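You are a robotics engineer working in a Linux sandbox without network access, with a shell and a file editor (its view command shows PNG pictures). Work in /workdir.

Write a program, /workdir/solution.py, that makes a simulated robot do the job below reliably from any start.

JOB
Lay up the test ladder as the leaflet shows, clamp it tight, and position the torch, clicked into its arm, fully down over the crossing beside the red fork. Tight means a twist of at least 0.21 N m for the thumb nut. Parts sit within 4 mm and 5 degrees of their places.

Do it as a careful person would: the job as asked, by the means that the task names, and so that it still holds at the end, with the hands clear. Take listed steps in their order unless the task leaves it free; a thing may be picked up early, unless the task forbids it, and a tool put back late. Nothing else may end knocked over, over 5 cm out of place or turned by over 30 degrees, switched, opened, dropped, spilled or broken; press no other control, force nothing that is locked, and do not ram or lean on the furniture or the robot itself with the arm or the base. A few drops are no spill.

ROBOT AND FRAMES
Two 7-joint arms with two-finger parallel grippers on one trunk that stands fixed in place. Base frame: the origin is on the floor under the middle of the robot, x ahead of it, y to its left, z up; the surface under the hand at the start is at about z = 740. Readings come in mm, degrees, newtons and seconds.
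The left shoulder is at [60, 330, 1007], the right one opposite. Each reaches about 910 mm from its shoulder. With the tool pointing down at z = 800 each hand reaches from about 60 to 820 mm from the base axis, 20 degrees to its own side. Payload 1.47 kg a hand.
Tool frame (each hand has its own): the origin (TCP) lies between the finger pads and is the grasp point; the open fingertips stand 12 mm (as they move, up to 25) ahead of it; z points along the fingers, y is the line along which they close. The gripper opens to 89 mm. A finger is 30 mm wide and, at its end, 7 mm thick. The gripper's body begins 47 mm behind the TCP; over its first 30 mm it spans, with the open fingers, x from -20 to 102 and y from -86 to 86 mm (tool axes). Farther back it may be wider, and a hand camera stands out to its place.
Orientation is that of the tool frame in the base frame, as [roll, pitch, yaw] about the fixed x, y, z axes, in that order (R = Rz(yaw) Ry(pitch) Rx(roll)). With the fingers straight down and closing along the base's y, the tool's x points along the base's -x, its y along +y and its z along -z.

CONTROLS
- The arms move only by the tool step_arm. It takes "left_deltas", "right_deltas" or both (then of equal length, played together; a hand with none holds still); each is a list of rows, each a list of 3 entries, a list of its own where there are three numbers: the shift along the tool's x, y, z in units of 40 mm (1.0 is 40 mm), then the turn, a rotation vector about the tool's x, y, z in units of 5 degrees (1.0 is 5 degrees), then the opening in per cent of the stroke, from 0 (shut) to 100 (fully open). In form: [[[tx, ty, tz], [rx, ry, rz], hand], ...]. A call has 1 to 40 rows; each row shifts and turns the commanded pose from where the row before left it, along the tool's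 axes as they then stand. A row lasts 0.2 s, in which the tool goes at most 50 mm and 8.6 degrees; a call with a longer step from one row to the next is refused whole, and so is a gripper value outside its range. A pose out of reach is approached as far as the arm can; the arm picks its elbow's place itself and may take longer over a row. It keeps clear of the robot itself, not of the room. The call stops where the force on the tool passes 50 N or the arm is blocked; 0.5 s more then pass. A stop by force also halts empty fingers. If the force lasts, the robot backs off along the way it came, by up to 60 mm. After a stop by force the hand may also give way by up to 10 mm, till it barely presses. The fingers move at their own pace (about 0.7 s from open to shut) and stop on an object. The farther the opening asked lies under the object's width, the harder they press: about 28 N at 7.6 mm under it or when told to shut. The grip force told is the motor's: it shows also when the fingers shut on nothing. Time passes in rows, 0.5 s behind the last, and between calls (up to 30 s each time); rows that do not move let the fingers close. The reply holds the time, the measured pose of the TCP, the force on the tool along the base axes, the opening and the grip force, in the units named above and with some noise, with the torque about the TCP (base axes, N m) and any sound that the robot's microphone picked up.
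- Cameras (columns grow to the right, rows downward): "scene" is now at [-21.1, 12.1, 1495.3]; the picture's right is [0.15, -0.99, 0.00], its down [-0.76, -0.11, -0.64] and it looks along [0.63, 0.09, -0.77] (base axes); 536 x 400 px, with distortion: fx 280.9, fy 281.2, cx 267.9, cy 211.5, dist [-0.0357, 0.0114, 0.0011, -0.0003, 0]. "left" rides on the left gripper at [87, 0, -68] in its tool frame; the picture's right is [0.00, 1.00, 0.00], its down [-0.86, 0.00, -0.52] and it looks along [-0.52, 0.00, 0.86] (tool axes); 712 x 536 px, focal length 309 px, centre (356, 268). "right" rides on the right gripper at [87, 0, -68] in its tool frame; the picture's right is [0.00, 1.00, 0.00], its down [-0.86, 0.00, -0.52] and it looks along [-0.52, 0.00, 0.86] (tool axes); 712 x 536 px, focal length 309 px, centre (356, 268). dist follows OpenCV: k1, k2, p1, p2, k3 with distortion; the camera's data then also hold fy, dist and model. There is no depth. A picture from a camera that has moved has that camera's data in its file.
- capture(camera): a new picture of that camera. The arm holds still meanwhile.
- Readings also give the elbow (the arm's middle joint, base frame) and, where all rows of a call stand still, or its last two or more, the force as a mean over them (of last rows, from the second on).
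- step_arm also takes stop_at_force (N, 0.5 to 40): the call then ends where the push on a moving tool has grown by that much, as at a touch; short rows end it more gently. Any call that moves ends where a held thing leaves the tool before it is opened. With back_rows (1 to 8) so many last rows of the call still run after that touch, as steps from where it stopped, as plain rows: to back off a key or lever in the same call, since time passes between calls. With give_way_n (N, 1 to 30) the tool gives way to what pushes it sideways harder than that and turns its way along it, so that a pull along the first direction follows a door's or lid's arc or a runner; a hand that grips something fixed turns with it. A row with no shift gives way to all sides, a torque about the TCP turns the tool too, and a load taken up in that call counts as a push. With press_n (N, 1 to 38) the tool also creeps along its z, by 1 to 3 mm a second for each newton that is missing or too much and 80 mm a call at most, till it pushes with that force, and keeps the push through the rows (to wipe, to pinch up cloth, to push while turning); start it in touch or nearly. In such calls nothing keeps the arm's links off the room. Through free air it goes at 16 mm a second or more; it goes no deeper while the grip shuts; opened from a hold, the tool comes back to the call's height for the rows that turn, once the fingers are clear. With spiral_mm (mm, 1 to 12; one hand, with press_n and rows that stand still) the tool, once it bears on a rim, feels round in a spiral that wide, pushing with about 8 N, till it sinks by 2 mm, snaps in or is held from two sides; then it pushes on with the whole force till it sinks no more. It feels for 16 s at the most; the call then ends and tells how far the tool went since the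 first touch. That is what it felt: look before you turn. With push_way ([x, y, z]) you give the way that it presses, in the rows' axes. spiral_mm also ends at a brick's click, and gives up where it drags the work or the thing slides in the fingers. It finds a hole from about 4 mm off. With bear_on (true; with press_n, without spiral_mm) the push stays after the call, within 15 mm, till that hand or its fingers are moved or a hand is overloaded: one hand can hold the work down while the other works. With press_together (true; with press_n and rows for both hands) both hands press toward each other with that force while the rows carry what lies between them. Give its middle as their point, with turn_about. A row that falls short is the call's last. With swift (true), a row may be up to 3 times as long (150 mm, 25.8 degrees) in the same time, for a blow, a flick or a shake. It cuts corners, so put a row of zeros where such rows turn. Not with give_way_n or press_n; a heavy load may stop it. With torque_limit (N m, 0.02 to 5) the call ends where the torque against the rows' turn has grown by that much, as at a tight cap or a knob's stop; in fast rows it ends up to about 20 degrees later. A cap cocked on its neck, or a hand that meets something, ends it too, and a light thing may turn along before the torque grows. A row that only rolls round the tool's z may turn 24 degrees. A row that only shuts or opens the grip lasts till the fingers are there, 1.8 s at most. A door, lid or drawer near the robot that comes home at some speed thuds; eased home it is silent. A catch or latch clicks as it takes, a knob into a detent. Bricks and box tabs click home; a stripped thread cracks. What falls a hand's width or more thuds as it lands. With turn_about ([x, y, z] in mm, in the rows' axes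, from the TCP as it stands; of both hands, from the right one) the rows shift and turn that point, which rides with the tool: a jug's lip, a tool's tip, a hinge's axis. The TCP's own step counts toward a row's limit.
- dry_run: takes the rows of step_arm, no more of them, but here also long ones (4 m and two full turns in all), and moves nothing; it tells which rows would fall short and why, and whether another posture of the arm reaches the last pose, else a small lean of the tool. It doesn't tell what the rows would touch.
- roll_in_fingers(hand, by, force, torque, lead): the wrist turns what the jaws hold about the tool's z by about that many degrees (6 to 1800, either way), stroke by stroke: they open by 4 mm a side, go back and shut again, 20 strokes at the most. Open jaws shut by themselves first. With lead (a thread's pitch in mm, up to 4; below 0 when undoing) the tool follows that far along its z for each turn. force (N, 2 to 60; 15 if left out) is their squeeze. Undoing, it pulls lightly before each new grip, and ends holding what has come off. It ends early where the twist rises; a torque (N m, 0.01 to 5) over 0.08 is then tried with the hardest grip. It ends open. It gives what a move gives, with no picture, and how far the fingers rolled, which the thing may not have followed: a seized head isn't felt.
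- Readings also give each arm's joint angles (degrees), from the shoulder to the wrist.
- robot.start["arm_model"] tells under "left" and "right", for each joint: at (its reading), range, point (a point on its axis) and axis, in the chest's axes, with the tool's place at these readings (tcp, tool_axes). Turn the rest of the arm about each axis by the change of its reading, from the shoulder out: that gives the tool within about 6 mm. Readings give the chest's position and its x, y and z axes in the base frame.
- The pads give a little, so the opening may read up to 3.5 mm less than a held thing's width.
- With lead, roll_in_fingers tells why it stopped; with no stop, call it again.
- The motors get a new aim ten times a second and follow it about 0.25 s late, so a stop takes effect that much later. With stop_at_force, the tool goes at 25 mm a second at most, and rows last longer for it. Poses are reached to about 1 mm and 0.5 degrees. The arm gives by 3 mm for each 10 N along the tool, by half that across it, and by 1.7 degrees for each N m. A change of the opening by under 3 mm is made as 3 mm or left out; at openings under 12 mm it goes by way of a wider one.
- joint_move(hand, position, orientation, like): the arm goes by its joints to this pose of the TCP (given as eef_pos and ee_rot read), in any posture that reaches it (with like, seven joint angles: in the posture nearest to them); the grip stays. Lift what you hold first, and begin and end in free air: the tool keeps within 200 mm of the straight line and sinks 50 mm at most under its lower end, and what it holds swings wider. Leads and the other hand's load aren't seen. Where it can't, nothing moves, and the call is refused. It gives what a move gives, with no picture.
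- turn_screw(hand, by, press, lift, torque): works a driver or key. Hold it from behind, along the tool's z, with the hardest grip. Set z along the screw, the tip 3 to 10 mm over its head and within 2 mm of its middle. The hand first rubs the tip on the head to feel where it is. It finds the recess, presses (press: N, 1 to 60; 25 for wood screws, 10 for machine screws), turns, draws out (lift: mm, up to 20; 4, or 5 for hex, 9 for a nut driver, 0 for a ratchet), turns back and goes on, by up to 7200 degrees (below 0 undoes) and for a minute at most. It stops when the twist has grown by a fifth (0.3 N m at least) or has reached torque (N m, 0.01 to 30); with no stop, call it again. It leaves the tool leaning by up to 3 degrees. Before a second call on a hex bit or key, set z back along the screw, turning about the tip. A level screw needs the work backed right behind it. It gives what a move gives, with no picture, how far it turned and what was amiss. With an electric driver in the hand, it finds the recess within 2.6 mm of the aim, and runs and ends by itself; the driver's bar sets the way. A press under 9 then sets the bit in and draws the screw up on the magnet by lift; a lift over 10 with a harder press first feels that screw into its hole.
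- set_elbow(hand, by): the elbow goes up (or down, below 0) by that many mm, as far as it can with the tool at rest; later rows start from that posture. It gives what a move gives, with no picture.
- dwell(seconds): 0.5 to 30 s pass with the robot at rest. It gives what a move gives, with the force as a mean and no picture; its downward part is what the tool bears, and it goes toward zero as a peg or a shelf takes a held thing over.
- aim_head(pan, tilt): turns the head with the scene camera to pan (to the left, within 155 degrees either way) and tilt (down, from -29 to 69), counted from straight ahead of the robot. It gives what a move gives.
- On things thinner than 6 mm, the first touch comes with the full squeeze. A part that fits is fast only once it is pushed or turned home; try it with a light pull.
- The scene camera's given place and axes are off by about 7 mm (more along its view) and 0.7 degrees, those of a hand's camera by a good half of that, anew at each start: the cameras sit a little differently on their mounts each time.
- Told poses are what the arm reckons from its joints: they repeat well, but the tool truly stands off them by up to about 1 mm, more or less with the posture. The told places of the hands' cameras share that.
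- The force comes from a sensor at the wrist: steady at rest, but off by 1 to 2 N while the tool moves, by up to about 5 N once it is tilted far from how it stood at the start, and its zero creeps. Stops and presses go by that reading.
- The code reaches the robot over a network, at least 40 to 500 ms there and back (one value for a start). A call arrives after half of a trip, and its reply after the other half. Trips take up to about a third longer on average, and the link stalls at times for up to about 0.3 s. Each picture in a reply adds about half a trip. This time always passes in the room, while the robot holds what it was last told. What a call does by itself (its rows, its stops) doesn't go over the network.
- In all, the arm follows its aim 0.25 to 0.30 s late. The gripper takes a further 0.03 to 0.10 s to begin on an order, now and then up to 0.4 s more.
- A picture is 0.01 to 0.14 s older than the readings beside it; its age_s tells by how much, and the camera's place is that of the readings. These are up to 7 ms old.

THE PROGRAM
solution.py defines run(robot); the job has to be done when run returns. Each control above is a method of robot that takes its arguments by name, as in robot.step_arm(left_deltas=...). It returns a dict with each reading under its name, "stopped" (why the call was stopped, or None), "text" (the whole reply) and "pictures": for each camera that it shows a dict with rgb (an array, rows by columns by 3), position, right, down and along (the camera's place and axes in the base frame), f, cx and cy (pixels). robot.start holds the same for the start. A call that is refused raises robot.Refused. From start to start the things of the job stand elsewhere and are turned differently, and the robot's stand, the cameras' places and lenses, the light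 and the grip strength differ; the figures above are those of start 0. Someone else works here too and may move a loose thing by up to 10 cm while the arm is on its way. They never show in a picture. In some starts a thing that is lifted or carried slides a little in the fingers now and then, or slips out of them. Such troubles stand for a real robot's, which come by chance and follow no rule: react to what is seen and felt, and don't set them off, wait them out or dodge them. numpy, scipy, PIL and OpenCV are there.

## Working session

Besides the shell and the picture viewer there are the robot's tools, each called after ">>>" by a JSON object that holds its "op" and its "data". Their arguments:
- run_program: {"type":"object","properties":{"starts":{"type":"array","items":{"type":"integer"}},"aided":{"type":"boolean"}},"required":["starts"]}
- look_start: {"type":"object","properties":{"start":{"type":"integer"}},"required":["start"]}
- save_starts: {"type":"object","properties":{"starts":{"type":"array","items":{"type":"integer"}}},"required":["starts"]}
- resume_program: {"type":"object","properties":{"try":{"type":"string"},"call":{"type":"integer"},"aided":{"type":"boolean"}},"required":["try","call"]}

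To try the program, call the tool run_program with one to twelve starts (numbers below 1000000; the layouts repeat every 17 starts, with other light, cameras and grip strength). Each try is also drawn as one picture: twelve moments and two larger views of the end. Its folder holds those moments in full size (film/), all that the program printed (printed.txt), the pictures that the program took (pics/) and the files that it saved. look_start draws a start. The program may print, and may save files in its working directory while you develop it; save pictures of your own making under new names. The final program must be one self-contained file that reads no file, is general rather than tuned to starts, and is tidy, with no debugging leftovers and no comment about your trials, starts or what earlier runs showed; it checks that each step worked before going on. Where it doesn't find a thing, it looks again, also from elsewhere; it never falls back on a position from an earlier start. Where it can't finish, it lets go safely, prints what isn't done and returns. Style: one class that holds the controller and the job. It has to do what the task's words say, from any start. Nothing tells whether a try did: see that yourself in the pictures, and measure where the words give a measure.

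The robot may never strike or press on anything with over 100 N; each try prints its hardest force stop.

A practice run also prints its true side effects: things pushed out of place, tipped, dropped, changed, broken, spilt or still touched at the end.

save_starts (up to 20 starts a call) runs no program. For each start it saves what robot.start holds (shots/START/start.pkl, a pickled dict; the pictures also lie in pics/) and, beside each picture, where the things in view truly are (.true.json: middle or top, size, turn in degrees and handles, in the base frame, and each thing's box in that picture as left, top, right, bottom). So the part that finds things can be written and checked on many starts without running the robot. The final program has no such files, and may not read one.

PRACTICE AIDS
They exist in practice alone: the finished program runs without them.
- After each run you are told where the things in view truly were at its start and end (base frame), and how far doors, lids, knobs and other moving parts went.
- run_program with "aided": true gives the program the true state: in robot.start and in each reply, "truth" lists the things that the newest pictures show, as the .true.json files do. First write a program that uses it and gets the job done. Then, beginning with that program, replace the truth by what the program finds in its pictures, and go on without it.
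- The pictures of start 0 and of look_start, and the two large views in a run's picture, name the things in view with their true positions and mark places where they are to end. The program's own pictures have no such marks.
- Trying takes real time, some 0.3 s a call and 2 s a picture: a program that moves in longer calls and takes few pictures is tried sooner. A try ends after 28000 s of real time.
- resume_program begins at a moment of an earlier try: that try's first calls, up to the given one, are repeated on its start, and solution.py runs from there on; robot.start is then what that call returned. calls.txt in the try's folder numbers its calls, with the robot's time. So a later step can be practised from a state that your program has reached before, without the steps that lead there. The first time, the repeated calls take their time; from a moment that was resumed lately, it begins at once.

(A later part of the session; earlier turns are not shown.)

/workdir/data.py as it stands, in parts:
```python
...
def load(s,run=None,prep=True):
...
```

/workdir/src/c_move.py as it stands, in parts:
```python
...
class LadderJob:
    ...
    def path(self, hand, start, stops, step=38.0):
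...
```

>>> {"op": "run_program", "data": {"starts": [200,201,202,203,204,205,206,207,208,209,210,211]}}

```text
start 200: the program ran to its end; ended at 1482 s after 645 calls; force stops 0; side effects: none; picture: runs/043_start200/film.png
truly, at the start (base frame, mm): locating pin middle [632.0, 346.0, 763.0], turned 85.0 degrees; locating pin middle [640.0, -27.0, 763.0], turned 133.0 degrees; locating pin middle [656.0, -115.0, 763.0], turned 113.0 degrees; locating pin middle [285.0, 180.0, 763.0], turned -80.0 degrees; long curved bar middle [440.0, 515.0, 759.0], turned 0.0 degrees; short curved bar middle [441.0, 616.0, 747.0], turned 165.0 degrees; ladder rung middle [269.0, -209.0, 753.0], turned -8.0 degrees; ladder rung middle [325.0, -301.0, 756.0], turned -3.0 degrees; ladder rung middle [369.0, -287.0, 756.0], turned 2.0 degrees; ladder rung middle [396.0, -278.0, 756.0], turned 0.0 degrees; ladder rung middle [420.0, -252.0, 756.0], turned 1.0 degrees; ladder rung middle [556.0, -302.0, 744.0], turned 3.0 degrees; ladder rung middle [599.0, -235.0, 744.0], turned -4.0 degrees; clamp strap middle [440.0, 396.0, 757.0], turned 0.0 degrees; thumb nut middle [572.0, -95.0, 748.0], turned -106.0 degrees; thumb nut middle [673.0, -70.0, 748.0], turned 15.0 degrees
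truly, at the end (base frame, mm): locating pin middle [386.0, 231.0, 767.0], turned -179.0 degrees; locating pin middle [386.0, 28.0, 767.0], turned 115.0 degrees; locating pin middle [444.0, 15.0, 767.0], turned 177.0 degrees; locating pin middle [444.0, 245.0, 767.0], turned 168.0 degrees; long curved bar middle [458.0, 129.0, 767.0], turned -90.0 degrees; short curved bar middle [372.0, 130.0, 767.0], turned -90.0 degrees; ladder rung middle [410.0, 259.0, 778.0], turned 106.0 degrees; ladder rung middle [419.0, 43.0, 778.0], turned 79.0 degrees; ladder rung middle [426.0, 87.0, 778.0], turned 84.0 degrees; ladder rung middle [427.0, 129.0, 778.0], turned 90.0 degrees; ladder rung middle [421.0, 216.0, 778.0], turned 101.0 degrees; ladder rung middle [409.0, 0.0, 778.0], turned 73.0 degrees; ladder rung middle [427.0, 173.0, 778.0], turned 95.0 degrees; clamp strap middle [413.0, 130.0, 787.0], turned -90.0 degrees; thumb nut middle [398.0, -33.0, 800.0], turned -30.0 degrees; thumb nut middle [398.0, 293.0, 800.0], turned -44.0 degrees
The job is done.

start 201: the program ran to its end; ended at 1381 s after 598 calls; force stops 0; side effects: none; picture: runs/043_start201/film.png
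truly, at the start (base frame, mm): locating pin middle [655.0, 246.0, 758.0], turned 22.0 degrees; locating pin middle [381.0, 321.0, 763.0], turned 70.0 degrees; locating pin middle [739.0, 275.0, 763.0], turned -167.0 degrees; locating pin middle [750.0, 54.0, 763.0], turned 138.0 degrees; long curved bar middle [616.0, 619.0, 756.0], turned 178.0 degrees; short curved bar middle [490.0, 555.0, 759.0], turned -180.0 degrees; ladder rung middle [372.0, -183.0, 756.0], turned -13.0 degrees; ladder rung middle [428.0, -108.0, 753.0], turned 0.0 degrees; ladder rung middle [459.0, -93.0, 752.0], turned -1.0 degrees; ladder rung middle [499.0, -177.0, 756.0], turned -5.0 degrees; ladder rung middle [535.0, -173.0, 756.0], turned 0.0 degrees; ladder rung middle [572.0, -178.0, 756.0], turned 0.0 degrees; ladder rung middle [741.0, -88.0, 744.0], turned -3.0 degrees; clamp strap middle [540.0, 498.0, 757.0], turned 1.0 degrees; thumb nut middle [577.0, 190.0, 768.0], turned -157.0 degrees; thumb nut middle [619.0, 478.0, 748.0], turned -76.0 degrees
truly, at the end (base frame, mm): locating pin middle [485.0, 129.0, 767.0], turned 123.0 degrees; locating pin middle [544.0, 115.0, 767.0], turned 146.0 degrees; long curved bar middle [558.0, 229.0, 767.0], turned -90.0 degrees; short curved bar middle [471.0, 230.0, 767.0], turned -90.0 degrees; ladder rung middle [509.0, 101.0, 778.0], turned 73.0 degrees; ladder rung middle [520.0, 316.0, 778.0], turned 101.0 degrees; ladder rung middle [510.0, 359.0, 778.0], turned 107.0 degrees; ladder rung middle [527.0, 187.0, 778.0], turned 84.0 degrees; ladder rung middle [528.0, 230.0, 778.0], turned 90.0 degrees; ladder rung middle [521.0, 143.0, 778.0], turned 79.0 degrees; ladder rung middle [525.0, 274.0, 778.0], turned -85.0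 degrees; clamp strap middle [512.0, 230.0, 787.0], turned -90.0 degrees; thumb nut middle [498.0, 393.0, 800.0], turned -154.0 degrees; thumb nut middle [498.0, 67.0, 800.0], turned -57.0 degrees; tacking torch middle [564.0, 134.0, 862.0], turned -86.0 degrees
The job is done.

start 202: the program ran to its end; ended at 2396 s after 1094 calls; force stops 0; side effects: none; picture: runs/043_start202/film.png
truly, at the start (base frame, mm): locating pin middle [567.0, 297.0, 763.0], turned 76.0 degrees; locating pin middle [694.0, 16.0, 763.0], turned 46.0 degrees; locating pin middle [704.0, 286.0, 763.0], turned -176.0 degrees; locating pin middle [419.0, 112.0, 763.0], turned 107.0 degrees; long curved bar middle [590.0, 465.0, 759.0], turned 0.0 degrees; short curved bar middle [540.0, 546.0, 747.0], turned -171.0 degrees; ladder rung middle [425.0, -354.0, 756.0], turned 5.0 degrees; ladder rung middle [460.0, -352.0, 756.0], turned 1.0 degrees; ladder rung middle [510.0, -257.0, 753.0], turned -1.0 degrees; ladder rung middle [545.0, -334.0, 756.0], turned 4.0 degrees; ladder rung middle [590.0, -323.0, 756.0], turned 6.0 degrees; ladder rung middle [754.0, -253.0, 744.0], turned -19.0 degrees; ladder rung middle [661.0, -331.0, 756.0], turned -3.0 degrees; clamp strap middle [591.0, 369.0, 757.0], turned 0.0 degrees; thumb nut middle [640.0, 105.0, 768.0], turned -106.0 degrees; thumb nut middle [591.0, -44.0, 768.0], turned -96.0 degrees
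truly, at the end (base frame, mm): locating pin middle [595.0, 195.0, 767.0], turned 154.0 degrees; locating pin middle [536.0, -21.0, 767.0], turned -26.0 degrees; locating pin middle [536.0, 181.0, 767.0], turned 93.0 degrees; long curved bar middle [608.0, 80.0, 767.0], turned -90.0 degrees; short curved bar middle [521.0, 80.0, 767.0], turned -90.0 degrees; ladder rung middle [570.0, -7.0, 778.0], turned 79.0 degrees; ladder rung middle [575.0, 36.0, 778.0], turned 84.0 degrees; ladder rung middle [560.0, 210.0, 778.0], turned 107.0 degrees; ladder rung middle [579.0, 80.0, 778.0], turned 90.0 degrees; ladder rung middle [576.0, 124.0, 778.0], turned 95.0 degrees; ladder rung middle [571.0, 166.0, 778.0], turned -79.0 degrees; ladder rung middle [559.0, -50.0, 778.0], turned 73.0 degrees; clamp strap middle [563.0, 79.0, 787.0], turned -90.0 degrees; thumb nut middle [548.0, 243.0, 800.0], turned -51.0 degrees; thumb nut middle [548.0, -83.0, 800.0], turned -127.0 degrees; tacking torch middle [615.0, -15.0, 862.0], turned 53.0 degrees
Setback: a grip missed
Setback: the left hand was stopped: stopped in row 6 (left hand): the held thing left the tool; the commanded pose is now the measured one
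Setback: the right hand was stopped: stopped in row 1 (right hand): the held thing left the tool; the commanded pose is now the measured one
The job is done.

start 203: the program ran to its end; ended at 1479 s after 642 calls; force stops 0; side effects: none; picture: runs/043_start203/film.png
truly, at the start (base frame, mm): locating pin middle [648.0, 215.0, 763.0], turned -42.0 degrees; locating pin middle [668.0, 438.0, 763.0], turned 1.0 degrees; locating pin middle [655.0, 318.0, 763.0], turned 60.0 degrees; locating pin middle [298.0, 322.0, 763.0], turned 136.0 degrees; long curved bar middle [451.0, 788.0, 753.0], turned -160.0 degrees; short curved bar middle [440.0, 658.0, 759.0], turned 0.0 degrees; ladder rung middle [245.0, -105.0, 744.0], turned -180.0 degrees; ladder rung middle [322.0, -73.0, 756.0], turned -4.0 degrees; ladder rung middle [359.0, -4.0, 753.0], turned -1.0 degrees; ladder rung middle [408.0, -100.0, 756.0], turned -1.0 degrees; ladder rung middle [439.0, -12.0, 754.0], turned 3.0 degrees; ladder rung middle [472.0, -85.0, 756.0], turned -7.0 degrees; ladder rung middle [582.0, -7.0, 744.0], turned 2.0 degrees; clamp strap middle [440.0, 596.0, 757.0], turned 0.0 degrees; thumb nut middle [465.0, 317.0, 768.0], turned -114.0 degrees; thumb nut middle [458.0, -18.0, 754.0], turned 132.0 degrees
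truly, at the end (base frame, mm): locating pin middle [386.0, 229.0, 767.0], turned -135.0 degrees; locating pin middle [444.0, 215.0, 767.0], turned -23.0 degrees; long curved bar middle [457.0, 329.0, 767.0], turned -90.0 degrees; short curved bar middle [372.0, 328.0, 767.0], turned -90.0 degrees; ladder rung middle [411.0, 201.0, 778.0], turned -107.0 degrees; ladder rung middle [425.0, 286.0, 778.0], turned 84.0 degrees; ladder rung middle [409.0, 459.0, 778.0], turned 107.0 degrees; ladder rung middle [420.0, 242.0, 778.0], turned 79.0 degrees; ladder rung middle [420.0, 417.0, 778.0], turned 101.0 degrees; ladder rung middle [428.0, 330.0, 778.0], turned 90.0 degrees; ladder rung middle [426.0, 374.0, 778.0], turned 95.0 degrees; clamp strap middle [413.0, 329.0, 787.0], turned -90.0 degrees; thumb nut middle [398.0, 493.0, 800.0], turned -78.0 degrees; thumb nut middle [398.0, 167.0, 800.0], turned 96.0 degrees; tacking torch middle [464.0, 235.0, 862.0], turned -79.0 degrees; short spacer bar middle [430.0, -731.0, 757.0], turned 0.0 degrees
truly, parts that move: jig mast turns from 0 (shut) to 110 (open) degrees: 0 at the start, 0 to 0.7 on the way, 0.7 at the end; jig carriage slides from 0 (shut) to 40 (open) mm: -0 at the start, -0 to 13.9 on the way, 13.9 at the end; jig arm slides from 0 (shut) to 100 (open) mm: 0 at the start, 0 to 0 on the way, 0 at the end
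Setback: the right hand has no clear way
Setback: the right hand has no clear way
Setback: the left hand was stopped: stopped in row 12 (left hand): the arm was blocked (forearm on something outside); the commanded pose is now the measured one
The job is done.

start 204: the program ran to its end; ended at 1530 s after 620 calls; force stops 0; side effects: none; picture: runs/043_start204/film.png
truly, at the start (base frame, mm): locating pin middle [704.0, 116.0, 758.0], turned -125.0 degrees; locating pin middle [769.0, 289.0, 763.0], turned 152.0 degrees; locating pin middle [699.0, 292.0, 763.0], turned -24.0 degrees; locating pin middle [693.0, -60.0, 763.0], turned 153.0 degrees; long curved bar middle [602.0, 541.0, 747.0], turned 169.0 degrees; short curved bar middle [590.0, 408.0, 759.0], turned 0.0 degrees; ladder rung middle [420.0, -339.0, 756.0], turned 5.0 degrees; ladder rung middle [470.0, -343.0, 756.0], turned 9.0 degrees; ladder rung middle [515.0, -337.0, 756.0], turned -5.0 degrees; ladder rung middle [548.0, -318.0, 756.0], turned -1.0 degrees; ladder rung middle [586.0, -318.0, 756.0], turned -10.0 degrees; ladder rung middle [722.0, -252.0, 744.0], turned -15.0 degrees; ladder rung middle [784.0, -204.0, 744.0], turned -2.0 degrees; clamp strap middle [590.0, 346.0, 757.0], turned 0.0 degrees; thumb nut middle [598.0, 24.0, 768.0], turned 118.0 degrees; thumb nut middle [718.0, 67.0, 767.0], turned 43.0 degrees
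truly, at the end (base frame, mm): locating pin middle [536.0, 181.0, 767.0], turned 148.0 degrees; locating pin middle [594.0, 195.0, 767.0], turned -32.0 degrees; long curved bar middle [609.0, 79.0, 767.0], turned -90.0 degrees; short curved bar middle [521.0, 80.0, 767.0], turned -90.0 degrees; ladder rung middle [575.0, 37.0, 778.0], turned 85.0 degrees; ladder rung middle [558.0, -49.0, 778.0], turned 73.0 degrees; ladder rung middle [576.0, 124.0, 778.0], turned 96.0 degrees; ladder rung middle [558.0, 208.0, 778.0], turned 106.0 degrees; ladder rung middle [577.0, 80.0, 778.0], turned 90.0 degrees; ladder rung middle [569.0, 166.0, 778.0], turned -79.0 degrees; ladder rung middle [570.0, -7.0, 778.0], turned -101.0 degrees; clamp strap middle [563.0, 80.0, 787.0], turned -90.0 degrees; thumb nut middle [548.0, -83.0, 800.0], turned 160.0 degrees; thumb nut middle [548.0, 243.0, 800.0], turned 70.0 degrees; tacking torch middle [613.0, -14.0, 862.0], turned -78.0 degrees; jig carriage middle [634.0, -183.0, 857.0], slid to 40.0 (shut 0.0, open 40.0)
truly, parts that move: jig mast turns from 0 (shut) to 110 (open) degrees: 0 at the start, 0 to 0 on the way, 0 at the end; jig arm slides from 0 (shut) to 100 (open) mm: 0 at the start, 0 to 0 on the way, 0 at the end; jig carriage slides from 0 (shut) to 40 (open) mm: -0 at the start, -0 to 40 on the way, 40 at the end
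Setback: the right hand was stopped: stopped in row 1 (right hand): the held thing left the tool; the commanded pose is now the measured one
Setback: the right hand was stopped: stopped in row 4 (right hand): the held thing left the tool; the commanded pose is now the measured one
The job is done.

start 205: the program ran to its end; ended at 1304 s after 530 calls; force stops 0; side effects: none; picture: runs/043_start205/film.png
truly, at the start (base frame, mm): locating pin middle [594.0, 119.0, 763.0], turned 53.0 degrees; locating pin middle [246.0, -55.0, 763.0], turned 103.0 degrees; locating pin middle [225.0, -308.0, 763.0], turned -133.0 degrees; locating pin middle [575.0, -145.0, 763.0], turned 56.0 degrees; long curved bar middle [390.0, 165.0, 759.0], turned 0.0 degrees; short curved bar middle [390.0, 108.0, 759.0], turned 0.0 degrees; ladder rung middle [220.0, -561.0, 754.0], turned 2.0 degrees; ladder rung middle [264.0, -606.0, 756.0], turned -4.0 degrees; ladder rung middle [306.0, -618.0, 756.0], turned -6.0 degrees; ladder rung middle [352.0, -612.0, 756.0], turned -6.0 degrees; ladder rung middle [384.0, -628.0, 756.0], turned 0.0 degrees; ladder rung middle [422.0, -624.0, 756.0], turned -1.0 degrees; ladder rung middle [492.0, -627.0, 744.0], turned -8.0 degrees; clamp strap middle [390.0, 46.0, 757.0], turned 0.0 degrees; thumb nut middle [555.0, -551.0, 748.0], turned 120.0 degrees; thumb nut middle [554.0, -479.0, 748.0], turned 167.0 degrees
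truly, at the end (base frame, mm): locating pin middle [394.0, -105.0, 767.0], turned 21.0 degrees; locating pin middle [336.0, -321.0, 767.0], turned -115.0 degrees; locating pin middle [394.0, -335.0, 767.0], turned -40.0 degrees; locating pin middle [336.0, -119.0, 767.0], turned 5.0 degrees; long curved bar middle [408.0, -221.0, 767.0], turned -90.0 degrees; short curved bar middle [321.0, -221.0, 767.0], turned -90.0 degrees; ladder rung middle [358.0, -350.0, 778.0], turned 74.0 degrees; ladder rung middle [375.0, -264.0, 778.0], turned 85.0 degrees; ladder rung middle [378.0, -221.0, 778.0], turned 90.0 degrees; ladder rung middle [370.0, -306.0, 778.0], turned 79.0 degrees; ladder rung middle [369.0, -133.0, 778.0], turned 101.0 degrees; ladder rung middle [376.0, -177.0, 778.0], turned 95.0 degrees; ladder rung middle [358.0, -91.0, 778.0], turned 107.0 degrees; clamp strap middle [363.0, -221.0, 787.0], turned -90.0 degrees; thumb nut middle [348.0, -57.0, 800.0], turned 162.0 degrees; thumb nut middle [348.0, -383.0, 800.0], turned 153.0 degrees
The job is done.

start 206: the program ran to its end; ended at 1187 s after 564 calls; force stops 0; side effects: none; picture: runs/043_start206/film.png
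truly, at the start (base frame, mm): locating pin middle [653.0, 292.0, 763.0], turned 61.0 degrees; locating pin middle [655.0, 100.0, 758.0], turned -57.0 degrees; locating pin middle [714.0, 312.0, 763.0], turned 24.0 degrees; locating pin middle [739.0, 66.0, 763.0], turned -93.0 degrees; long curved bar middle [516.0, 580.0, 752.0], turned -10.0 degrees; short curved bar middle [540.0, 458.0, 759.0], turned 0.0 degrees; ladder rung middle [376.0, -275.0, 756.0], turned -3.0 degrees; ladder rung middle [416.0, -282.0, 756.0], turned 4.0 degrees; ladder rung middle [457.0, -298.0, 756.0], turned -2.0 degrees; ladder rung middle [497.0, -300.0, 756.0], turned -2.0 degrees; ladder rung middle [540.0, -284.0, 756.0], turned 3.0 degrees; ladder rung middle [578.0, -276.0, 756.0], turned 1.0 degrees; ladder rung middle [700.0, -170.0, 744.0], turned 12.0 degrees; clamp strap middle [540.0, 396.0, 757.0], turned 0.0 degrees; thumb nut middle [587.0, 380.0, 748.0], turned 65.0 degrees; thumb nut middle [535.0, 264.0, 768.0], turned 70.0 degrees
truly, at the end (base frame, mm): locating pin middle [544.0, 245.0, 767.0], turned 54.0 degrees; locating pin middle [486.0, 29.0, 767.0], turned -151.0 degrees; locating pin middle [485.0, 231.0, 767.0], turned -14.0 degrees; locating pin middle [544.0, 15.0, 767.0], turned -58.0 degrees; long curved bar middle [558.0, 130.0, 767.0], turned -90.0 degrees; short curved bar middle [471.0, 129.0, 767.0], turned -90.0 degrees; ladder rung middle [511.0, 1.0, 778.0], turned 73.0 degrees; ladder rung middle [528.0, 130.0, 778.0], turned -90.0 degrees; ladder rung middle [521.0, 43.0, 778.0], turned 79.0 degrees; ladder rung middle [527.0, 87.0, 778.0], turned 85.0 degrees; ladder rung middle [521.0, 217.0, 778.0], turned 101.0 degrees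; ladder rung middle [511.0, 259.0, 778.0], turned 106.0 degrees; ladder rung middle [526.0, 174.0, 778.0], turned -85.0 degrees; clamp strap middle [513.0, 130.0, 787.0], turned -90.0 degrees; thumb nut middle [498.0, 293.0, 800.0], turned 25.0 degrees; thumb nut middle [498.0, -33.0, 800.0], turned 36.0 degrees
The job is done.

start 207: the program ran to its end; ended at 1731 s after 1212 calls; force stops 0; side effects: wl inner on the floor; picture: runs/043_start207/film.png
truly, at the start (base frame, mm): locating pin middle [605.0, 460.0, 758.0], turned -123.0 degrees; locating pin middle [669.0, 675.0, 763.0], turned -57.0 degrees; locating pin middle [650.0, 356.0, 763.0], turned -100.0 degrees; locating pin middle [597.0, 598.0, 763.0], turned -54.0 degrees; long curved bar middle [490.0, 965.0, 759.0], turned 0.0 degrees; short curved bar middle [429.0, 1047.0, 747.0], turned -170.0 degrees; ladder rung middle [322.0, 265.0, 752.0], turned -6.0 degrees; ladder rung middle [379.0, 147.0, 756.0], turned 3.0 degrees; ladder rung middle [411.0, 147.0, 756.0], turned -4.0 degrees; ladder rung middle [447.0, 158.0, 756.0], turned 3.0 degrees; ladder rung middle [491.0, 155.0, 756.0], turned -3.0 degrees; ladder rung middle [527.0, 156.0, 756.0], turned -4.0 degrees; ladder rung middle [685.0, 243.0, 744.0], turned -32.0 degrees; clamp strap middle [490.0, 847.0, 757.0], turned 0.0 degrees; thumb nut middle [472.0, 545.0, 768.0], turned 123.0 degrees; thumb nut middle [522.0, 641.0, 768.0], turned 53.0 degrees
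truly, at the end (base frame, mm): locating pin middle [494.0, 465.0, 767.0], turned 153.0 degrees; locating pin middle [435.0, 681.0, 767.0], turned -40.0 degrees; locating pin middle [436.0, 479.0, 767.0], turned 154.0 degrees; locating pin middle [494.0, 695.0, 767.0], turned -67.0 degrees; long curved bar middle [509.0, 581.0, 767.0], turned -90.0 degrees; ladder rung middle [322.0, 265.0, 752.0], turned -6.0 degrees; ladder rung middle [379.0, 147.0, 756.0], turned 3.0 degrees; ladder rung middle [411.0, 147.0, 756.0], turned -4.0 degrees; ladder rung middle [447.0, 158.0, 756.0], turned 3.0 degrees; ladder rung middle [491.0, 155.0, 756.0], turned -3.0 degrees; ladder rung middle [527.0, 156.0, 756.0], turned -4.0 degrees; ladder rung middle [685.0, 243.0, 744.0], turned -32.0 degrees; clamp strap middle [490.0, 847.0, 757.0], turned 0.0 degrees; thumb nut middle [611.0, 141.0, 748.0], turned 20.0 degrees; thumb nut middle [321.0, 780.0, 748.0], turned 89.0 degrees; tacking torch middle [635.0, 430.0, 837.0], turned -90.0 degrees
truly, parts that move: jig mast turns from 0 (shut) to 110 (open) degrees: 0 at the start, 0 to 0 on the way, 0 at the end; jig arm slides from 0 (shut) to 100 (open) mm: 0 at the start, 0 to 0 on the way, 0 at the end; jig carriage slides from 0 (shut) to 40 (open) mm: -0 at the start, -0 to -0 on the way, -0 at the end
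Setback: the left hand was stopped: stopped in row 15 (left hand): the held thing left the tool; the commanded pose is now the measured one
Setback: a short bar was not found
Setback: a short bar was not found
Setback: a short bar was not found
Setback: a short bar was not found
Not done: 1 x short bar not in place; 7 x rung not in place; 1 x strap not in place; 2 x nut not in place; nuts not tight; torch not set

start 208: the program ran to its end; ended at 1343 s after 610 calls; force stops 0; side effects: none; picture: runs/043_start208/film.png
truly, at the start (base frame, mm): locating pin middle [673.0, 574.0, 763.0], turned 43.0 degrees; locating pin middle [600.0, 164.0, 763.0], turned 84.0 degrees; locating pin middle [315.0, 132.0, 747.0], turned 91.0 degrees; locating pin middle [460.0, 349.0, 763.0], turned -115.0 degrees; long curved bar middle [490.0, 515.0, 759.0], turned 0.0 degrees; short curved bar middle [490.0, 458.0, 759.0], turned 0.0 degrees; ladder rung middle [336.0, -286.0, 756.0], turned 6.0 degrees; ladder rung middle [370.0, -274.0, 756.0], turned 2.0 degrees; ladder rung middle [411.0, -300.0, 756.0], turned -7.0 degrees; ladder rung middle [449.0, -282.0, 756.0], turned 2.0 degrees; ladder rung middle [481.0, -258.0, 756.0], turned -2.0 degrees; ladder rung middle [643.0, -272.0, 744.0], turned -26.0 degrees; ladder rung middle [529.0, -302.0, 756.0], turned 5.0 degrees; clamp strap middle [490.0, 396.0, 757.0], turned 0.0 degrees; thumb nut middle [475.0, 114.0, 768.0], turned 104.0 degrees; thumb nut middle [401.0, -36.0, 768.0], turned 136.0 degrees
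truly, at the end (base frame, mm): locating pin middle [435.0, 29.0, 767.0], turned -83.0 degrees; locating pin middle [436.0, 231.0, 767.0], turned 53.0 degrees; locating pin middle [494.0, 14.0, 767.0], turned -124.0 degrees; locating pin middle [494.0, 245.0, 767.0], turned -36.0 degrees; long curved bar middle [508.0, 129.0, 767.0], turned -90.0 degrees; short curved bar middle [421.0, 129.0, 767.0], turned -90.0 degrees; ladder rung middle [471.0, 42.0, 778.0], turned 79.0 degrees; ladder rung middle [477.0, 174.0, 778.0], turned 95.0 degrees; ladder rung middle [478.0, 130.0, 778.0], turned 90.0 degrees; ladder rung middle [471.0, 218.0, 778.0], turned 101.0 degrees; ladder rung middle [459.0, 260.0, 778.0], turned 106.0 degrees; ladder rung middle [460.0, 1.0, 778.0], turned 73.0 degrees; ladder rung middle [477.0, 86.0, 778.0], turned 85.0 degrees; clamp strap middle [463.0, 130.0, 787.0], turned -90.0 degrees; thumb nut middle [448.0, -33.0, 800.0], turned 99.0 degrees; thumb nut middle [448.0, 293.0, 800.0], turned -140.0 degrees
Setback: a grip missed
The job is done.

start 209: the program ran to its end; ended at 1397 s after 626 calls; force stops 1, the hardest at 50 N; side effects: none; picture: runs/043_start209/film.png
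truly, at the start (base frame, mm): locating pin middle [400.0, 350.0, 763.0], turned -169.0 degrees; locating pin middle [595.0, 346.0, 763.0], turned -165.0 degrees; locating pin middle [614.0, 22.0, 763.0], turned -180.0 degrees; locating pin middle [542.0, 224.0, 763.0], turned -91.0 degrees; long curved bar middle [456.0, 578.0, 756.0], turned -165.0 degrees; short curved bar middle [440.0, 458.0, 759.0], turned 0.0 degrees; ladder rung middle [273.0, -277.0, 756.0], turned -9.0 degrees; ladder rung middle [326.0, -259.0, 756.0], turned 3.0 degrees; ladder rung middle [359.0, -305.0, 756.0], turned 1.0 degrees; ladder rung middle [397.0, -204.0, 753.0], turned 4.0 degrees; ladder rung middle [547.0, -275.0, 744.0], turned -7.0 degrees; ladder rung middle [455.0, -289.0, 756.0], turned -20.0 degrees; ladder rung middle [606.0, -243.0, 744.0], turned 20.0 degrees; clamp strap middle [440.0, 396.0, 757.0], turned 0.0 degrees; thumb nut middle [271.0, 76.0, 748.0], turned 68.0 degrees; thumb nut middle [386.0, 246.0, 768.0], turned -112.0 degrees
truly, at the end (base frame, mm): locating pin middle [386.0, 231.0, 767.0], turned 134.0 degrees; locating pin middle [444.0, 15.0, 767.0], turned 107.0 degrees; locating pin middle [386.0, 29.0, 767.0], turned 146.0 degrees; locating pin middle [444.0, 245.0, 767.0], turned -13.0 degrees; long curved bar middle [458.0, 131.0, 767.0], turned -90.0 degrees; short curved bar middle [371.0, 130.0, 767.0], turned -90.0 degrees; ladder rung middle [420.0, 43.0, 778.0], turned 79.0 degrees; ladder rung middle [420.0, 217.0, 778.0], turned 101.0 degrees; ladder rung middle [410.0, 1.0, 778.0], turned 73.0 degrees; ladder rung middle [409.0, 259.0, 778.0], turned -74.0 degrees; ladder rung middle [427.0, 87.0, 778.0], turned 85.0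 degrees; ladder rung middle [428.0, 130.0, 778.0], turned 90.0 degrees; ladder rung middle [427.0, 173.0, 778.0], turned -46.0 degrees; clamp strap middle [414.0, 130.0, 787.0], turned -90.0 degrees; thumb nut middle [398.0, 293.0, 800.0], turned 86.0 degrees; thumb nut middle [398.0, -33.0, 800.0], turned -152.0 degrees
Setback: a pin would not go into its seat
Setback: a grip missed
Setback: the left hand was stopped: stopped in row 3 (left hand): the held thing left the tool; the commanded pose is now the measured one
The job is done.

start 210: the program ran to its end; ended at 1559 s after 739 calls; force stops 0; side effects: none; picture: runs/043_start210/film.png
truly, at the start (base frame, mm): locating pin middle [719.0, 369.0, 763.0], turned -41.0 degrees; locating pin middle [655.0, 10.0, 758.0], turned -22.0 degrees; locating pin middle [648.0, 335.0, 763.0], turned 81.0 degrees; locating pin middle [500.0, 426.0, 747.0], turned 2.0 degrees; long curved bar middle [540.0, 565.0, 759.0], turned 0.0 degrees; short curved bar middle [540.0, 508.0, 759.0], turned 0.0 degrees; ladder rung middle [373.0, -135.0, 752.0], turned 4.0 degrees; ladder rung middle [406.0, -216.0, 756.0], turned -1.0 degrees; ladder rung middle [460.0, -219.0, 756.0], turned 4.0 degrees; ladder rung middle [498.0, -129.0, 751.0], turned 1.0 degrees; ladder rung middle [531.0, -243.0, 756.0], turned -3.0 degrees; ladder rung middle [580.0, -247.0, 756.0], turned -1.0 degrees; ladder rung middle [723.0, -210.0, 744.0], turned -5.0 degrees; clamp strap middle [540.0, 446.0, 757.0], turned 0.0 degrees; thumb nut middle [542.0, 45.0, 768.0], turned 73.0 degrees; thumb nut middle [426.0, 191.0, 768.0], turned 166.0 degrees
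truly, at the end (base frame, mm): locating pin middle [544.0, 65.0, 767.0], turned 58.0 degrees; locating pin middle [486.0, 79.0, 767.0], turned -132.0 degrees; long curved bar middle [558.0, 179.0, 767.0], turned -90.0 degrees; short curved bar middle [471.0, 179.0, 767.0], turned -90.0 degrees; ladder rung middle [508.0, 309.0, 778.0], turned 106.0 degrees; ladder rung middle [527.0, 180.0, 778.0], turned 90.0 degrees; ladder rung middle [521.0, 267.0, 778.0], turned 101.0 degrees; ladder rung middle [525.0, 223.0, 778.0], turned 96.0 degrees; ladder rung middle [525.0, 137.0, 778.0], turned 84.0 degrees; ladder rung middle [521.0, 94.0, 778.0], turned 79.0 degrees; ladder rung middle [511.0, 50.0, 778.0], turned 73.0 degrees; clamp strap middle [513.0, 179.0, 787.0], turned -90.0 degrees; thumb nut middle [498.0, 17.0, 800.0], turned 85.0 degrees; thumb nut middle [498.0, 343.0, 800.0], turned 168.0 degrees; tacking torch middle [563.0, 83.0, 862.0], turned -95.0 degrees; jig carriage middle [584.0, -83.0, 857.0], slid to 40.0 (shut 0.0, open 40.0)
truly, parts that move: jig arm slides from 0 (shut) to 100 (open) mm: 0 at the start, 0 to 0 on the way, 0 at the end; jig mast turns from 0 (shut) to 110 (open) degrees: 0 at the start, 0 to 0 on the way, 0 at the end; jig carriage slides from 0 (shut) to 40 (open) mm: -0 at the start, -0 to 40 on the way, 40 at the end
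Setback: a pin would not go into its seat
Setback: a grip missed
The job is done.

start 211: the program ran to its end; ended at 1684 s after 1134 calls; force stops 0; side effects: wl pin2 on the floor; picture: runs/043_start211/film.png
truly, at the start (base frame, mm): locating pin middle [555.0, 308.0, 758.0], turned -122.0 degrees; locating pin middle [664.0, 8.0, 763.0], turned 178.0 degrees; locating pin middle [595.0, -157.0, 763.0], turned 175.0 degrees; locating pin middle [275.0, 123.0, 763.0], turned -82.0 degrees; long curved bar middle [430.0, 532.0, 759.0], turned -175.0 degrees; short curved bar middle [440.0, 458.0, 759.0], turned 0.0 degrees; ladder rung middle [279.0, -259.0, 756.0], turned -8.0 degrees; ladder rung middle [325.0, -290.0, 756.0], turned -4.0 degrees; ladder rung middle [366.0, -264.0, 756.0], turned -5.0 degrees; ladder rung middle [398.0, -264.0, 756.0], turned -1.0 degrees; ladder rung middle [436.0, -288.0, 756.0], turned 4.0 degrees; ladder rung middle [476.0, -297.0, 756.0], turned 5.0 degrees; ladder rung middle [561.0, -276.0, 744.0], turned -10.0 degrees; clamp strap middle [440.0, 396.0, 757.0], turned 0.0 degrees; thumb nut middle [395.0, 7.0, 768.0], turned 46.0 degrees; thumb nut middle [375.0, 79.0, 768.0], turned -143.0 degrees
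truly, at the end (base frame, mm): locating pin middle [386.0, 29.0, 767.0], turned 123.0 degrees; locating pin middle [386.0, 231.0, 767.0], turned 130.0 degrees; locating pin middle [445.0, 245.0, 767.0], turned 148.0 degrees; long curved bar middle [430.0, 532.0, 759.0], turned -175.0 degrees; short curved bar middle [440.0, 458.0, 759.0], turned 0.0 degrees; ladder rung middle [279.0, -259.0, 756.0], turned -8.0 degrees; ladder rung middle [325.0, -290.0, 756.0], turned -4.0 degrees; ladder rung middle [366.0, -264.0, 756.0], turned -5.0 degrees; ladder rung middle [398.0, -264.0, 756.0], turned -1.0 degrees; ladder rung middle [436.0, -288.0, 756.0], turned 4.0 degrees; ladder rung middle [478.0, -297.0, 756.0], turned 0.0 degrees; ladder rung middle [561.0, -276.0, 744.0], turned -10.0 degrees; clamp strap middle [440.0, 396.0, 757.0], turned 0.0 degrees; thumb nut middle [272.0, -10.0, 748.0], turned 92.0 degrees; thumb nut middle [272.0, 49.0, 748.0], turned -149.0 degrees; tacking torch middle [585.0, -20.0, 837.0], turned -90.0 degrees
Setback: the right hand was stopped: stopped in row 38 (right hand): the held thing left the tool; the commanded pose is now the measured one
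Setback: the right hand was stopped: stopped in row 5 (right hand): the held thing left the tool; the commanded pose is now the measured one
Setback: a pin was not found
Setback: a pin was not found
Setback: a pin was not found
Setback: a pin was not found
Not done: 1 x pin not in place; 1 x long bar not in place; 1 x short bar not in place; 7 x rung not in place; 1 x strap not in place; 2 x nut not in place; nuts not tight; torch not set
```

```bash
cd /workdir; ls runs/043_start207; head -5 runs/043_start207/calls.txt | cut -c1-300; grep -n "left the tool" runs/043_start207/calls.txt runs/043_start211/calls.txt | cut -c1-400; grep -n blocked runs/043_start203/calls.txt | cut -c1-400; ls runs/043_start207/pics | head -5; ls runs/043_start207/pics | wc -l; cat runs/043_start207/pics/$(ls runs/043_start207/pics | grep json | head -1) | head -c 900
```

```text
calls.txt
film
film.png
pics
printed.txt
solution.py
1 0.9 s set_elbow
2 7.3 s step_arm
3 7.5 s dry_run
4 9.9 s step_arm
5 10.0 s capture
000_left.json
000_left.png
000_right.json
000_right.png
000_scene.json
704
{"position": [211.4, 462.0, 1164.4], "right": [0.0014, 1.0, 0.0006], "down": [0.8552, -0.0015, 0.5182], "along": [0.5182, -0.0002, -0.8552], "f": 309.3, "cx": 356.0, "cy": 268.0, "age_s": 0.037}
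```

View /workdir/runs/043_start207/film.png

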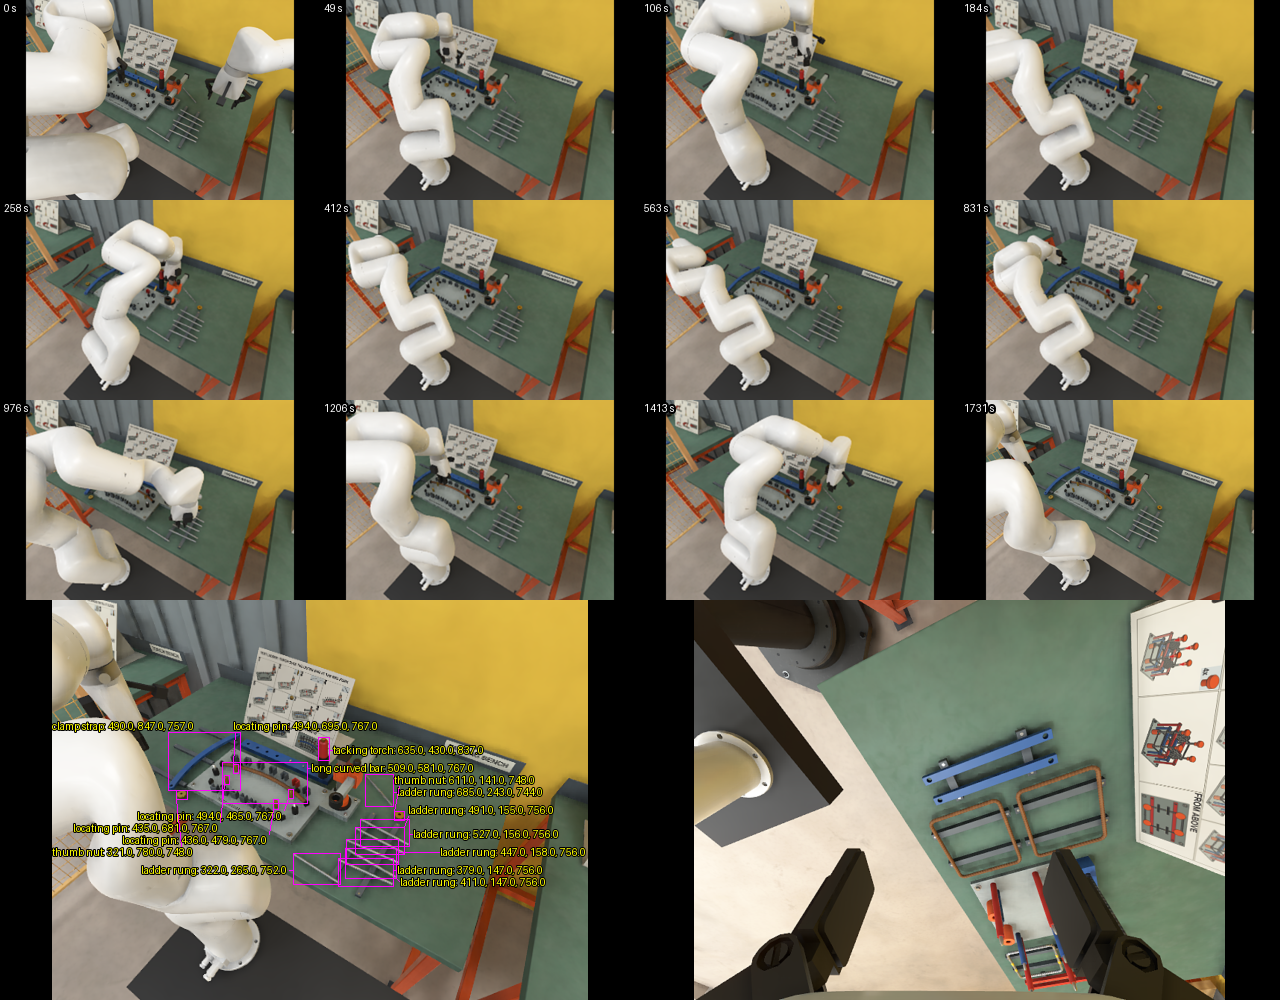

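```bash
cd /workdir; cat > seq.py <<'E'
import sys,json,glob,os,numpy as np
run=sys.argv[1]; a,b=int(sys.argv[2]),int(sys.argv[3]); o=np.array([float(sys.argv[4]),float(sys.argv[5]),0])
calls=[l.split() for l in open(f'runs/{run}/calls.txt')]
pics=sorted(f for f in glob.glob(f'runs/{run}/pics/*.json') if not os.path.basename(f).startswith('000_'))
k=0; line=''
for c in calls:
    n=int(c[0])
    if c[3]=='capture':
        f=pics[k]; k+=1
        if a<=n<=b:
            d=json.load(open(f)); p=np.array(d['position'])-o; al=np.array(d['along']); t=p+al*(760-p[2])/al[2]
            print(line); line=''; print(n,c[1],os.path.basename(f)[:-5],'cam',p.round().astype(int),'at',t[:2].round().astype(int),end=' | ')
    elif a<=n<=b: line+=f'{c[3][:2]}{c[1]} '
print(line)
E
ls runs/043_start207/pics | sed -n 1,12p; python3 seq.py 043_start207 230 330 494 580
```

```text
000_left.json
000_left.png
000_right.json
000_right.png
000_scene.json
000_scene.png
006_left.json
006_left.png
011_left.json
011_left.png
016_left.json
016_left.png
dr381.3 st383.5 
232 383.6 1085_left cam [ -88 -104  945] at [-144   -7] | dr383.9 st387.3 
235 387.4 1090_left cam [-24 396 979] at [-67 367] | dr388.3 st389.8 
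238 390.0 1093_left cam [-145  410  950] at [-154  363] | dr390.2 st393.7 se394.7 
242 394.9 1096_left cam [133 286 974] at [ 72 293] | dr398.1 st401.1 st404.5 st406.5 st407.6 st408.6 st411.6 dr411.8 st413.2 
252 413.3 1099_left cam [ 37 347 938] at [141 226] | dr413.6 st415.6 
255 415.7 1102_left cam [183  87 981] at [60 41] | dr419.3 st420.9 
258 421.0 1105_left cam [168 -24 954] at [78 52] | dr421.3 st423.1 
261 423.2 1108_left cam [ 172 -184  980] at [151 -52] | dr425.8 st428.7 
264 428.8 1111_left cam [ 285 -210  946] at [ 180 -171] | dr429.1 st432.3 
267 432.4 1114_left cam [ 174 -364  980] at [  52 -408] | dr433.4 st435.1 
270 435.2 1117_left cam [ 158 -474  954] at [  70 -399] | dr435.4 st438.9 
273 439.0 1120_left cam [ -87 -395  976] at [-108 -264] | dr443.4 st446.1 
276 446.2 1123_left cam [-181 -457  946] at [ -95 -385] | dr446.4 st448.7 
279 448.8 1126_left cam [ 144 -162 1135] at [103  59] | dr449.4 st450.4 st453.5 st454.7 st456.3 dr456.5 st459.3 st460.9 st462.2 st465.2 
290 465.3 1129_left cam [ 118 -267 1102] at [158 -64] | dr465.6 st468.0 
293 468.1 112_left cam [  59 -395  886] at [  77 -539] | dr470.0 st473.5 
296 473.6 1133_left cam [-111   78  980] at [-176  192] | dr473.9 st477.3 se478.5 
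300 478.7 1136_left cam [-98 -29 944] at [-117   81] | dr480.4 st481.6 se483.0 st486.0 st487.3 st488.6 dr489.4 st498.0 st498.9 se499.9 st501.4 st502.5 st503.8 st506.8 
315 506.9 1140_left cam [ 38  77 979] at [-28 193] | dr507.3 st510.7 
318 510.8 1143_left cam [ 64 192 954] at [-45 151] | dr511.5 st512.5 
321 512.6 1146_left cam [215  93 981] at [84 92] | dr512.9 st516.4 
324 516.5 1149_left cam [162  -6 956] at [104  96] | dr517.2 st518.2 st521.3 st522.5 st523.8 dr524.1 
```

```bash
cd /workdir; python3 seq.py 043_start211 90 260 444 130
```

```text
90 141.0 1007_left cam [163  65 978] at [230 180] | dr168.9 st171.3 se172.4 
94 172.7 1010_left cam [110 -27 944] at [166  70] | dr173.2 st178.9 
97 179.3 1015_right cam [ 169 -156  980] at [ 191 -287] | dr180.0 st181.3 st184.5 st186.2 st187.9 dr188.4 st190.6 st192.5 st193.8 st195.2 st198.4 
109 198.7 1018_right cam [ 286 -130  946] at [ 180 -169] | dr199.2 st201.3 
112 201.6 1021_right cam [ 174 -365  979] at [  50 -411] | dr202.7 st204.6 
115 204.9 1024_right cam [ 253 -449  944] at [ 167 -377] | dr205.4 st207.0 
118 207.2 1027_right cam [ -98 -366  980] at [ -33 -480] | dr207.9 st209.1 st212.3 st213.7 st215.5 dr215.8 st218.8 st220.9 st222.3 st225.5 
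129 225.8 1030_right cam [  14 -402  954] at [ -76 -478] | dr226.3 st228.6 
132 228.9 1033_right cam [ 149 -136 1133] at [  38 -333] | dr233.2 st235.3 se236.4 
136 236.8 1036_right cam [  36 -134 1108] at [ 143 -319] | dr237.3 st238.9 se240.1 
140 240.3 103_right cam [  14 -401  954] at [ -76 -475] | dr241.1 st242.2 st245.5 st247.1 st248.4 dr248.8 st257.8 st259.1 se260.6 st262.6 st263.9 st267.2 
153 267.5 1041_left cam [-127   77  979] at [-62 190] | dr267.9 st269.7 
156 270.0 1044_left cam [-173  -20  944] at [-72 129] | dr274.0 st277.8 
159 278.1 1047_left cam [ 28  74 978] at [ 51 204] | dr278.6 st281.2 
162 281.5 1050_left cam [-31 -15 944] at [24 80] | dr282.7 st291.5 st294.7 st297.9 st299.3 st300.7 dr301.1 st309.3 st310.9 st314.1 st319.1 dr319.4 st322.6 
176 322.8 1053_left cam [197  74 978] at [220 203] | dr323.3 st325.1 
179 325.4 1056_left cam [139 -16 944] at [194  80] | dr326.6 st328.4 
182 328.7 1059_left cam [-132  -80  979] at [-32   4] | dr329.1 st330.8 
185 331.1 1062_left cam [-234 -112  944] at [-131  -73] | dr331.9 st333.6 st336.8 st338.3 st340.3 dr340.6 st345.1 st347.4 st348.8 st352.0 
196 352.2 1065_left cam [ 18 -80 978] at [119   5] | dr352.7 st356.7 
199 356.9 1068_left cam [ -64 -148  944] at [ 21 -77] | dr363.2 st365.1 
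202 365.5 106_right cam [ 150 -136 1134] at [  35 -334] | dr366.0 st369.9 
205 370.2 1071_left cam [198 -86 978] at [220  44] | dr371.3 st372.5 st375.7 st377.2 st378.6 dr379.0 st384.6 se385.7 st387.7 st389.1 st392.3 
217 392.6 1074_left cam [ 179 -190  943] at [198 -81] | dr393.1 st396.8 se397.9 
221 398.2 1077_left cam [-121  234  978] at [-99 364] | st418.9 dr419.8 st422.8 
225 423.0 1080_left cam [-86 134 945] at [-108  308] | dr423.5 st428.2 
228 428.5 1083_left cam [ 38 237 979] at [-27 350] | dr430.6 st431.8 st435.0 st436.5 st437.9 dr438.4 st442.8 st444.3 st445.6 st448.8 
239 449.1 1086_left cam [ 52 131 944] at [ 33 240] | dr449.6 st452.2 
242 452.5 1089_left cam [209 237 979] at [142 351] | dr453.2 st454.4 
245 454.6 1092_left cam [222 130 945] at [202 240] | dr455.1 st456.7 
248 457.0 1097_right cam [-122 -225  978] at [ -98 -356] | dr457.9 st459.4 st462.6 st463.9 st465.4 dr465.8 st467.5 st469.0 st472.2 dr472.5 st474.1 
260 474.4 1101_right cam [-212 -162  944] at [-128 -234] | 
```

```bash
cd /workdir; sed -i "s/pics=sorted(f for f in \(.*\))$/pics=sorted((f for f in \1),key=lambda f:int(os.path.basename(f).split('_')[0]))/" seq.py; grep -n pics= seq.py; python3 seq.py 043_start207 330 420 494 580; python3 seq.py 043_start211 195 275 444 130
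```

```text
4:pics=sorted((f for f in glob.glob(f'runs/{run}/pics/*.json') if not os.path.basename(f).startswith('000_')),key=lambda f:int(os.path.basename(f).split('_')[0]))
dr524.1 st530.6 st532.7 st534.0 st535.2 st537.3 st538.3 st540.4 st543.5 
339 543.6 380_left cam [ 29 -84 900] at [30  0] | dr543.8 st547.1 
342 547.2 383_left cam [-99  -4 967] at [-74  34] | dr547.8 st550.8 
345 550.9 386_left cam [-62 452 977] at [-103  425] | dr551.2 st552.8 
348 553.0 389_left cam [ 28 383 946] at [-27 388] | dr555.7 st561.4 se562.7 st565.7 st566.9 st572.4 st573.6 st576.7 dr576.8 st580.0 
359 580.2 401_left cam [-123  455  976] at [-102  406] | dr580.5 st582.2 
362 582.4 404_left cam [-23 389 949] at [-40 347] | dr584.2 st585.8 
365 585.9 407_left cam [-161  403  962] at [-141  358] | dr586.2 st589.8 
368 589.9 410_left cam [-67 444 880] at [-145  459] | dr590.6 st591.7 st594.7 st596.0 st597.3 dr597.5 st601.0 st602.4 st605.5 dr605.6 st607.1 
380 607.2 423_left cam [-106   12  989] at [-129 -125] | dr607.5 st610.9 
383 611.0 426_left cam [-42 -86 964] at [-165  -86] | dr615.9 st618.2 
386 618.3 429_left cam [-68 128 944] at [-154   56] | dr618.5 st622.6 
389 622.7 432_left cam [-202   74  955] at [-111   -2] | dr629.3 st631.0 
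392 631.1 436_left cam [ -42  109 1004] at [ 33 -18] | dr631.3 st634.2 
395 634.3 439_left cam [ 70 113 980] at [ 5 -2] | dr634.5 st636.6 
398 636.7 442_left cam [ -22  -84 1004] at [-134 -178] | dr637.0 st639.8 
401 639.9 445_left cam [   0 -194  980] at [-124 -148] | dr647.0 st649.1 
404 649.2 448_left cam [-134    2  979] at [-265    1] | dr649.4 st652.3 
407 652.4 451_left cam [ -88 -105  945] at [-143   -8] | dr652.7 st656.7 
410 656.8 454_left cam [-26 396 980] at [-70 368] | dr657.1 st658.7 
413 658.8 457_left cam [ 61 328 948] at [  6 333] | dr659.1 st660.7 
416 660.8 460_left cam [136 282 972] at [ 64 326] | dr661.1 st664.5 
419 664.6 464_left cam [ 55 366 947] at [ 78 306] | dr664.9 
st352.0 
196 352.2 230_left cam [ 54 108 886] at [-64 101] | dr352.7 st356.7 
199 356.9 233_left cam [-66 196 897] at [-48  38] | dr363.2 st365.1 
202 365.5 236_left cam [102 274 886] at [119 128] | dr366.0 st369.9 
205 370.2 240_left cam [240 194 854] at [104 179] | dr371.3 st372.5 st375.7 st377.2 st378.6 dr379.0 st384.6 se385.7 st387.7 st389.1 st392.3 
217 392.6 253_left cam [ -59 -104  933] at [-57 -94] | dr393.1 st396.8 se397.9 
221 398.2 257_left cam [-152 -100  897] at [   7 -101] | st418.9 dr419.8 st422.8 
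225 423.0 262_right cam [ 227 -347  892] at [  80 -344] | dr423.5 st428.2 
228 428.5 265_right cam [ 159 -439  806] at [ 149 -202] | dr430.6 st431.8 st435.0 st436.5 st437.9 dr438.4 st442.8 st444.3 st445.6 st448.8 
239 449.1 277_right cam [  30 -627  806] at [  91 -400] | dr449.6 st452.2 
242 452.5 280_right cam [   8 -480  913] at [  25 -391] | dr453.2 st454.4 
245 454.6 283_right cam [   9 -482  913] at [  26 -392] | dr455.1 st456.7 
248 457.0 286_right cam [  44 -565  901] at [  70 -486] | dr457.9 st459.4 st462.6 st463.9 st465.4 dr465.8 st467.5 st469.0 st472.2 dr472.5 st474.1 
260 474.4 299_right cam [  18 -495  990] at [  43 -359] | dr474.8 st477.8 
263 478.1 302_right cam [ 125 -459  965] at [  30 -380] | dr481.0 st482.8 
266 483.1 305_right cam [  81 -586  955] at [  23 -483] | dr483.5 st486.6 
269 486.9 308_right cam [ -40 -585  955] at [  20 -483] | st499.1 se500.4 dr500.8 st503.7 
274 504.0 314_left cam [ -32   80 1004] at [-58 224] | dr504.5 
```

```bash
cd /workdir; cat > slips.py <<'E'
import re,glob,numpy as np
for d in sorted(glob.glob('runs/0[234]*')):
    try: log=open(d+'/log.txt').read().splitlines(); tr=open(d+'/trace.txt').read().splitlines()
    except: continue
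    cal={}
    for l in log:
        m=re.search(r'cal (\w+) \d+ [\d.]+ \[([^\]]*)\]',l)
        if m: cal[m.group(1)]=np.array(eval(m.group(2)))
    T={int(l.split()[0]):l for l in tr}
    for i,l in enumerate(log):
        if 'step_arm stopped' in l and 'left the tool' in l:
            n=int(re.match(r'\[(\d+)',l).group(1)); h=re.search(r'\((\w+) hand',l).group(1); row=re.search(r'row (\d+)',l).group(1)
            t=T[n]; rest=t[t.index('}')+1:]; pos=np.array(eval(re.findall(r'\[[^\[\]]*\]',rest)[0]))-cal.get(h,np.zeros(3))
            rows=re.search(r"deltas': (\d+)",t).group(1); feel='stop_at_force' in t
            took=[x for x in log[:i] if 'took' in x or 'PLAN' in x][-1]
            m=re.search(r'(?:took|PLAN) ([a-z ]+)\[([^\]]*)\].*?->\[([^\]]*)\]',took)
            found=next((re.search(m.group(1)+r'\[([^\]]*)\]',x).group(1) for x in log[i:] if 'detect' in x and m.group(1)+'[' in x),None)
            f=np.array(eval(found)) if found else None
            print(d[5:],n,m.group(1),'from',m.group(2).replace('.0',''),'to',m.group(3).replace('.0',''),f'row {row}/{rows}','F'*feel,'at',pos.round().astype(int),'found',None if f is None else (f.astype(int),int(np.linalg.norm((f-pos)[:2]))),'thud'*('thud' in l))
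E
python3 slips.py
```

```text
Traceback (most recent call last):
  File "/workdir/slips.py", line 8, in <module>
    if m: cal[m.group(1)]=np.array(eval(m.group(2)))
                                   ~~~~^^^^^^^^^^^^
  File "<string>", line 1
    590.1  81.9  -0.5
           ^^^^
SyntaxError: invalid syntax
```

```bash
cd /workdir; cat mont.py | head -30; python3 - <<'E'
import cv2,numpy as np
fs=['262_right','265_right','277_right','280_right','286_right','299_right','302_right','305_right','308_right']
ims=[cv2.resize(cv2.imread(f'/workdir/runs/043_start211/pics/{f}.png'),(534,402)) for f in fs]
for im,f in zip(ims,fs): cv2.putText(im,f,(5,20),0,0.7,(0,255,255),2)
cv2.imwrite('/tmp/m211.png',np.vstack([np.hstack(ims[i:i+3]) for i in (0,3,6)]))
E
```

```text
import sys,cv2,numpy as np
def mont(files,out,cols=3,scale=1.0,labels=None):
    ims=[cv2.imread(f) if isinstance(f,str) else f for f in files]
    h=max(i.shape[0] for i in ims);w=max(i.shape[1] for i in ims)
    rows=(len(ims)+cols-1)//cols
    M=np.zeros((rows*h,cols*w,3),np.uint8)
    for k,i in enumerate(ims):
        i=i.copy()
        if labels: cv2.putText(i,str(labels[k]),(5,20),0,0.7,(0,255,255),2)
        M[k//cols*h:k//cols*h+i.shape[0],k%cols*w:k%cols*w+i.shape[1]]=i
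    if scale!=1: M=cv2.resize(M,None,fx=scale,fy=scale,interpolation=cv2.INTER_AREA if scale<1 else cv2.INTER_CUBIC)
    cv2.imwrite(out,M)
if __name__=='__main__':
    mont(sys.argv[4:],sys.argv[1],int(sys.argv[2]),float(sys.argv[3]),labels=[f.split('/')[-1][:10] for f in sys.argv[4:]])
```

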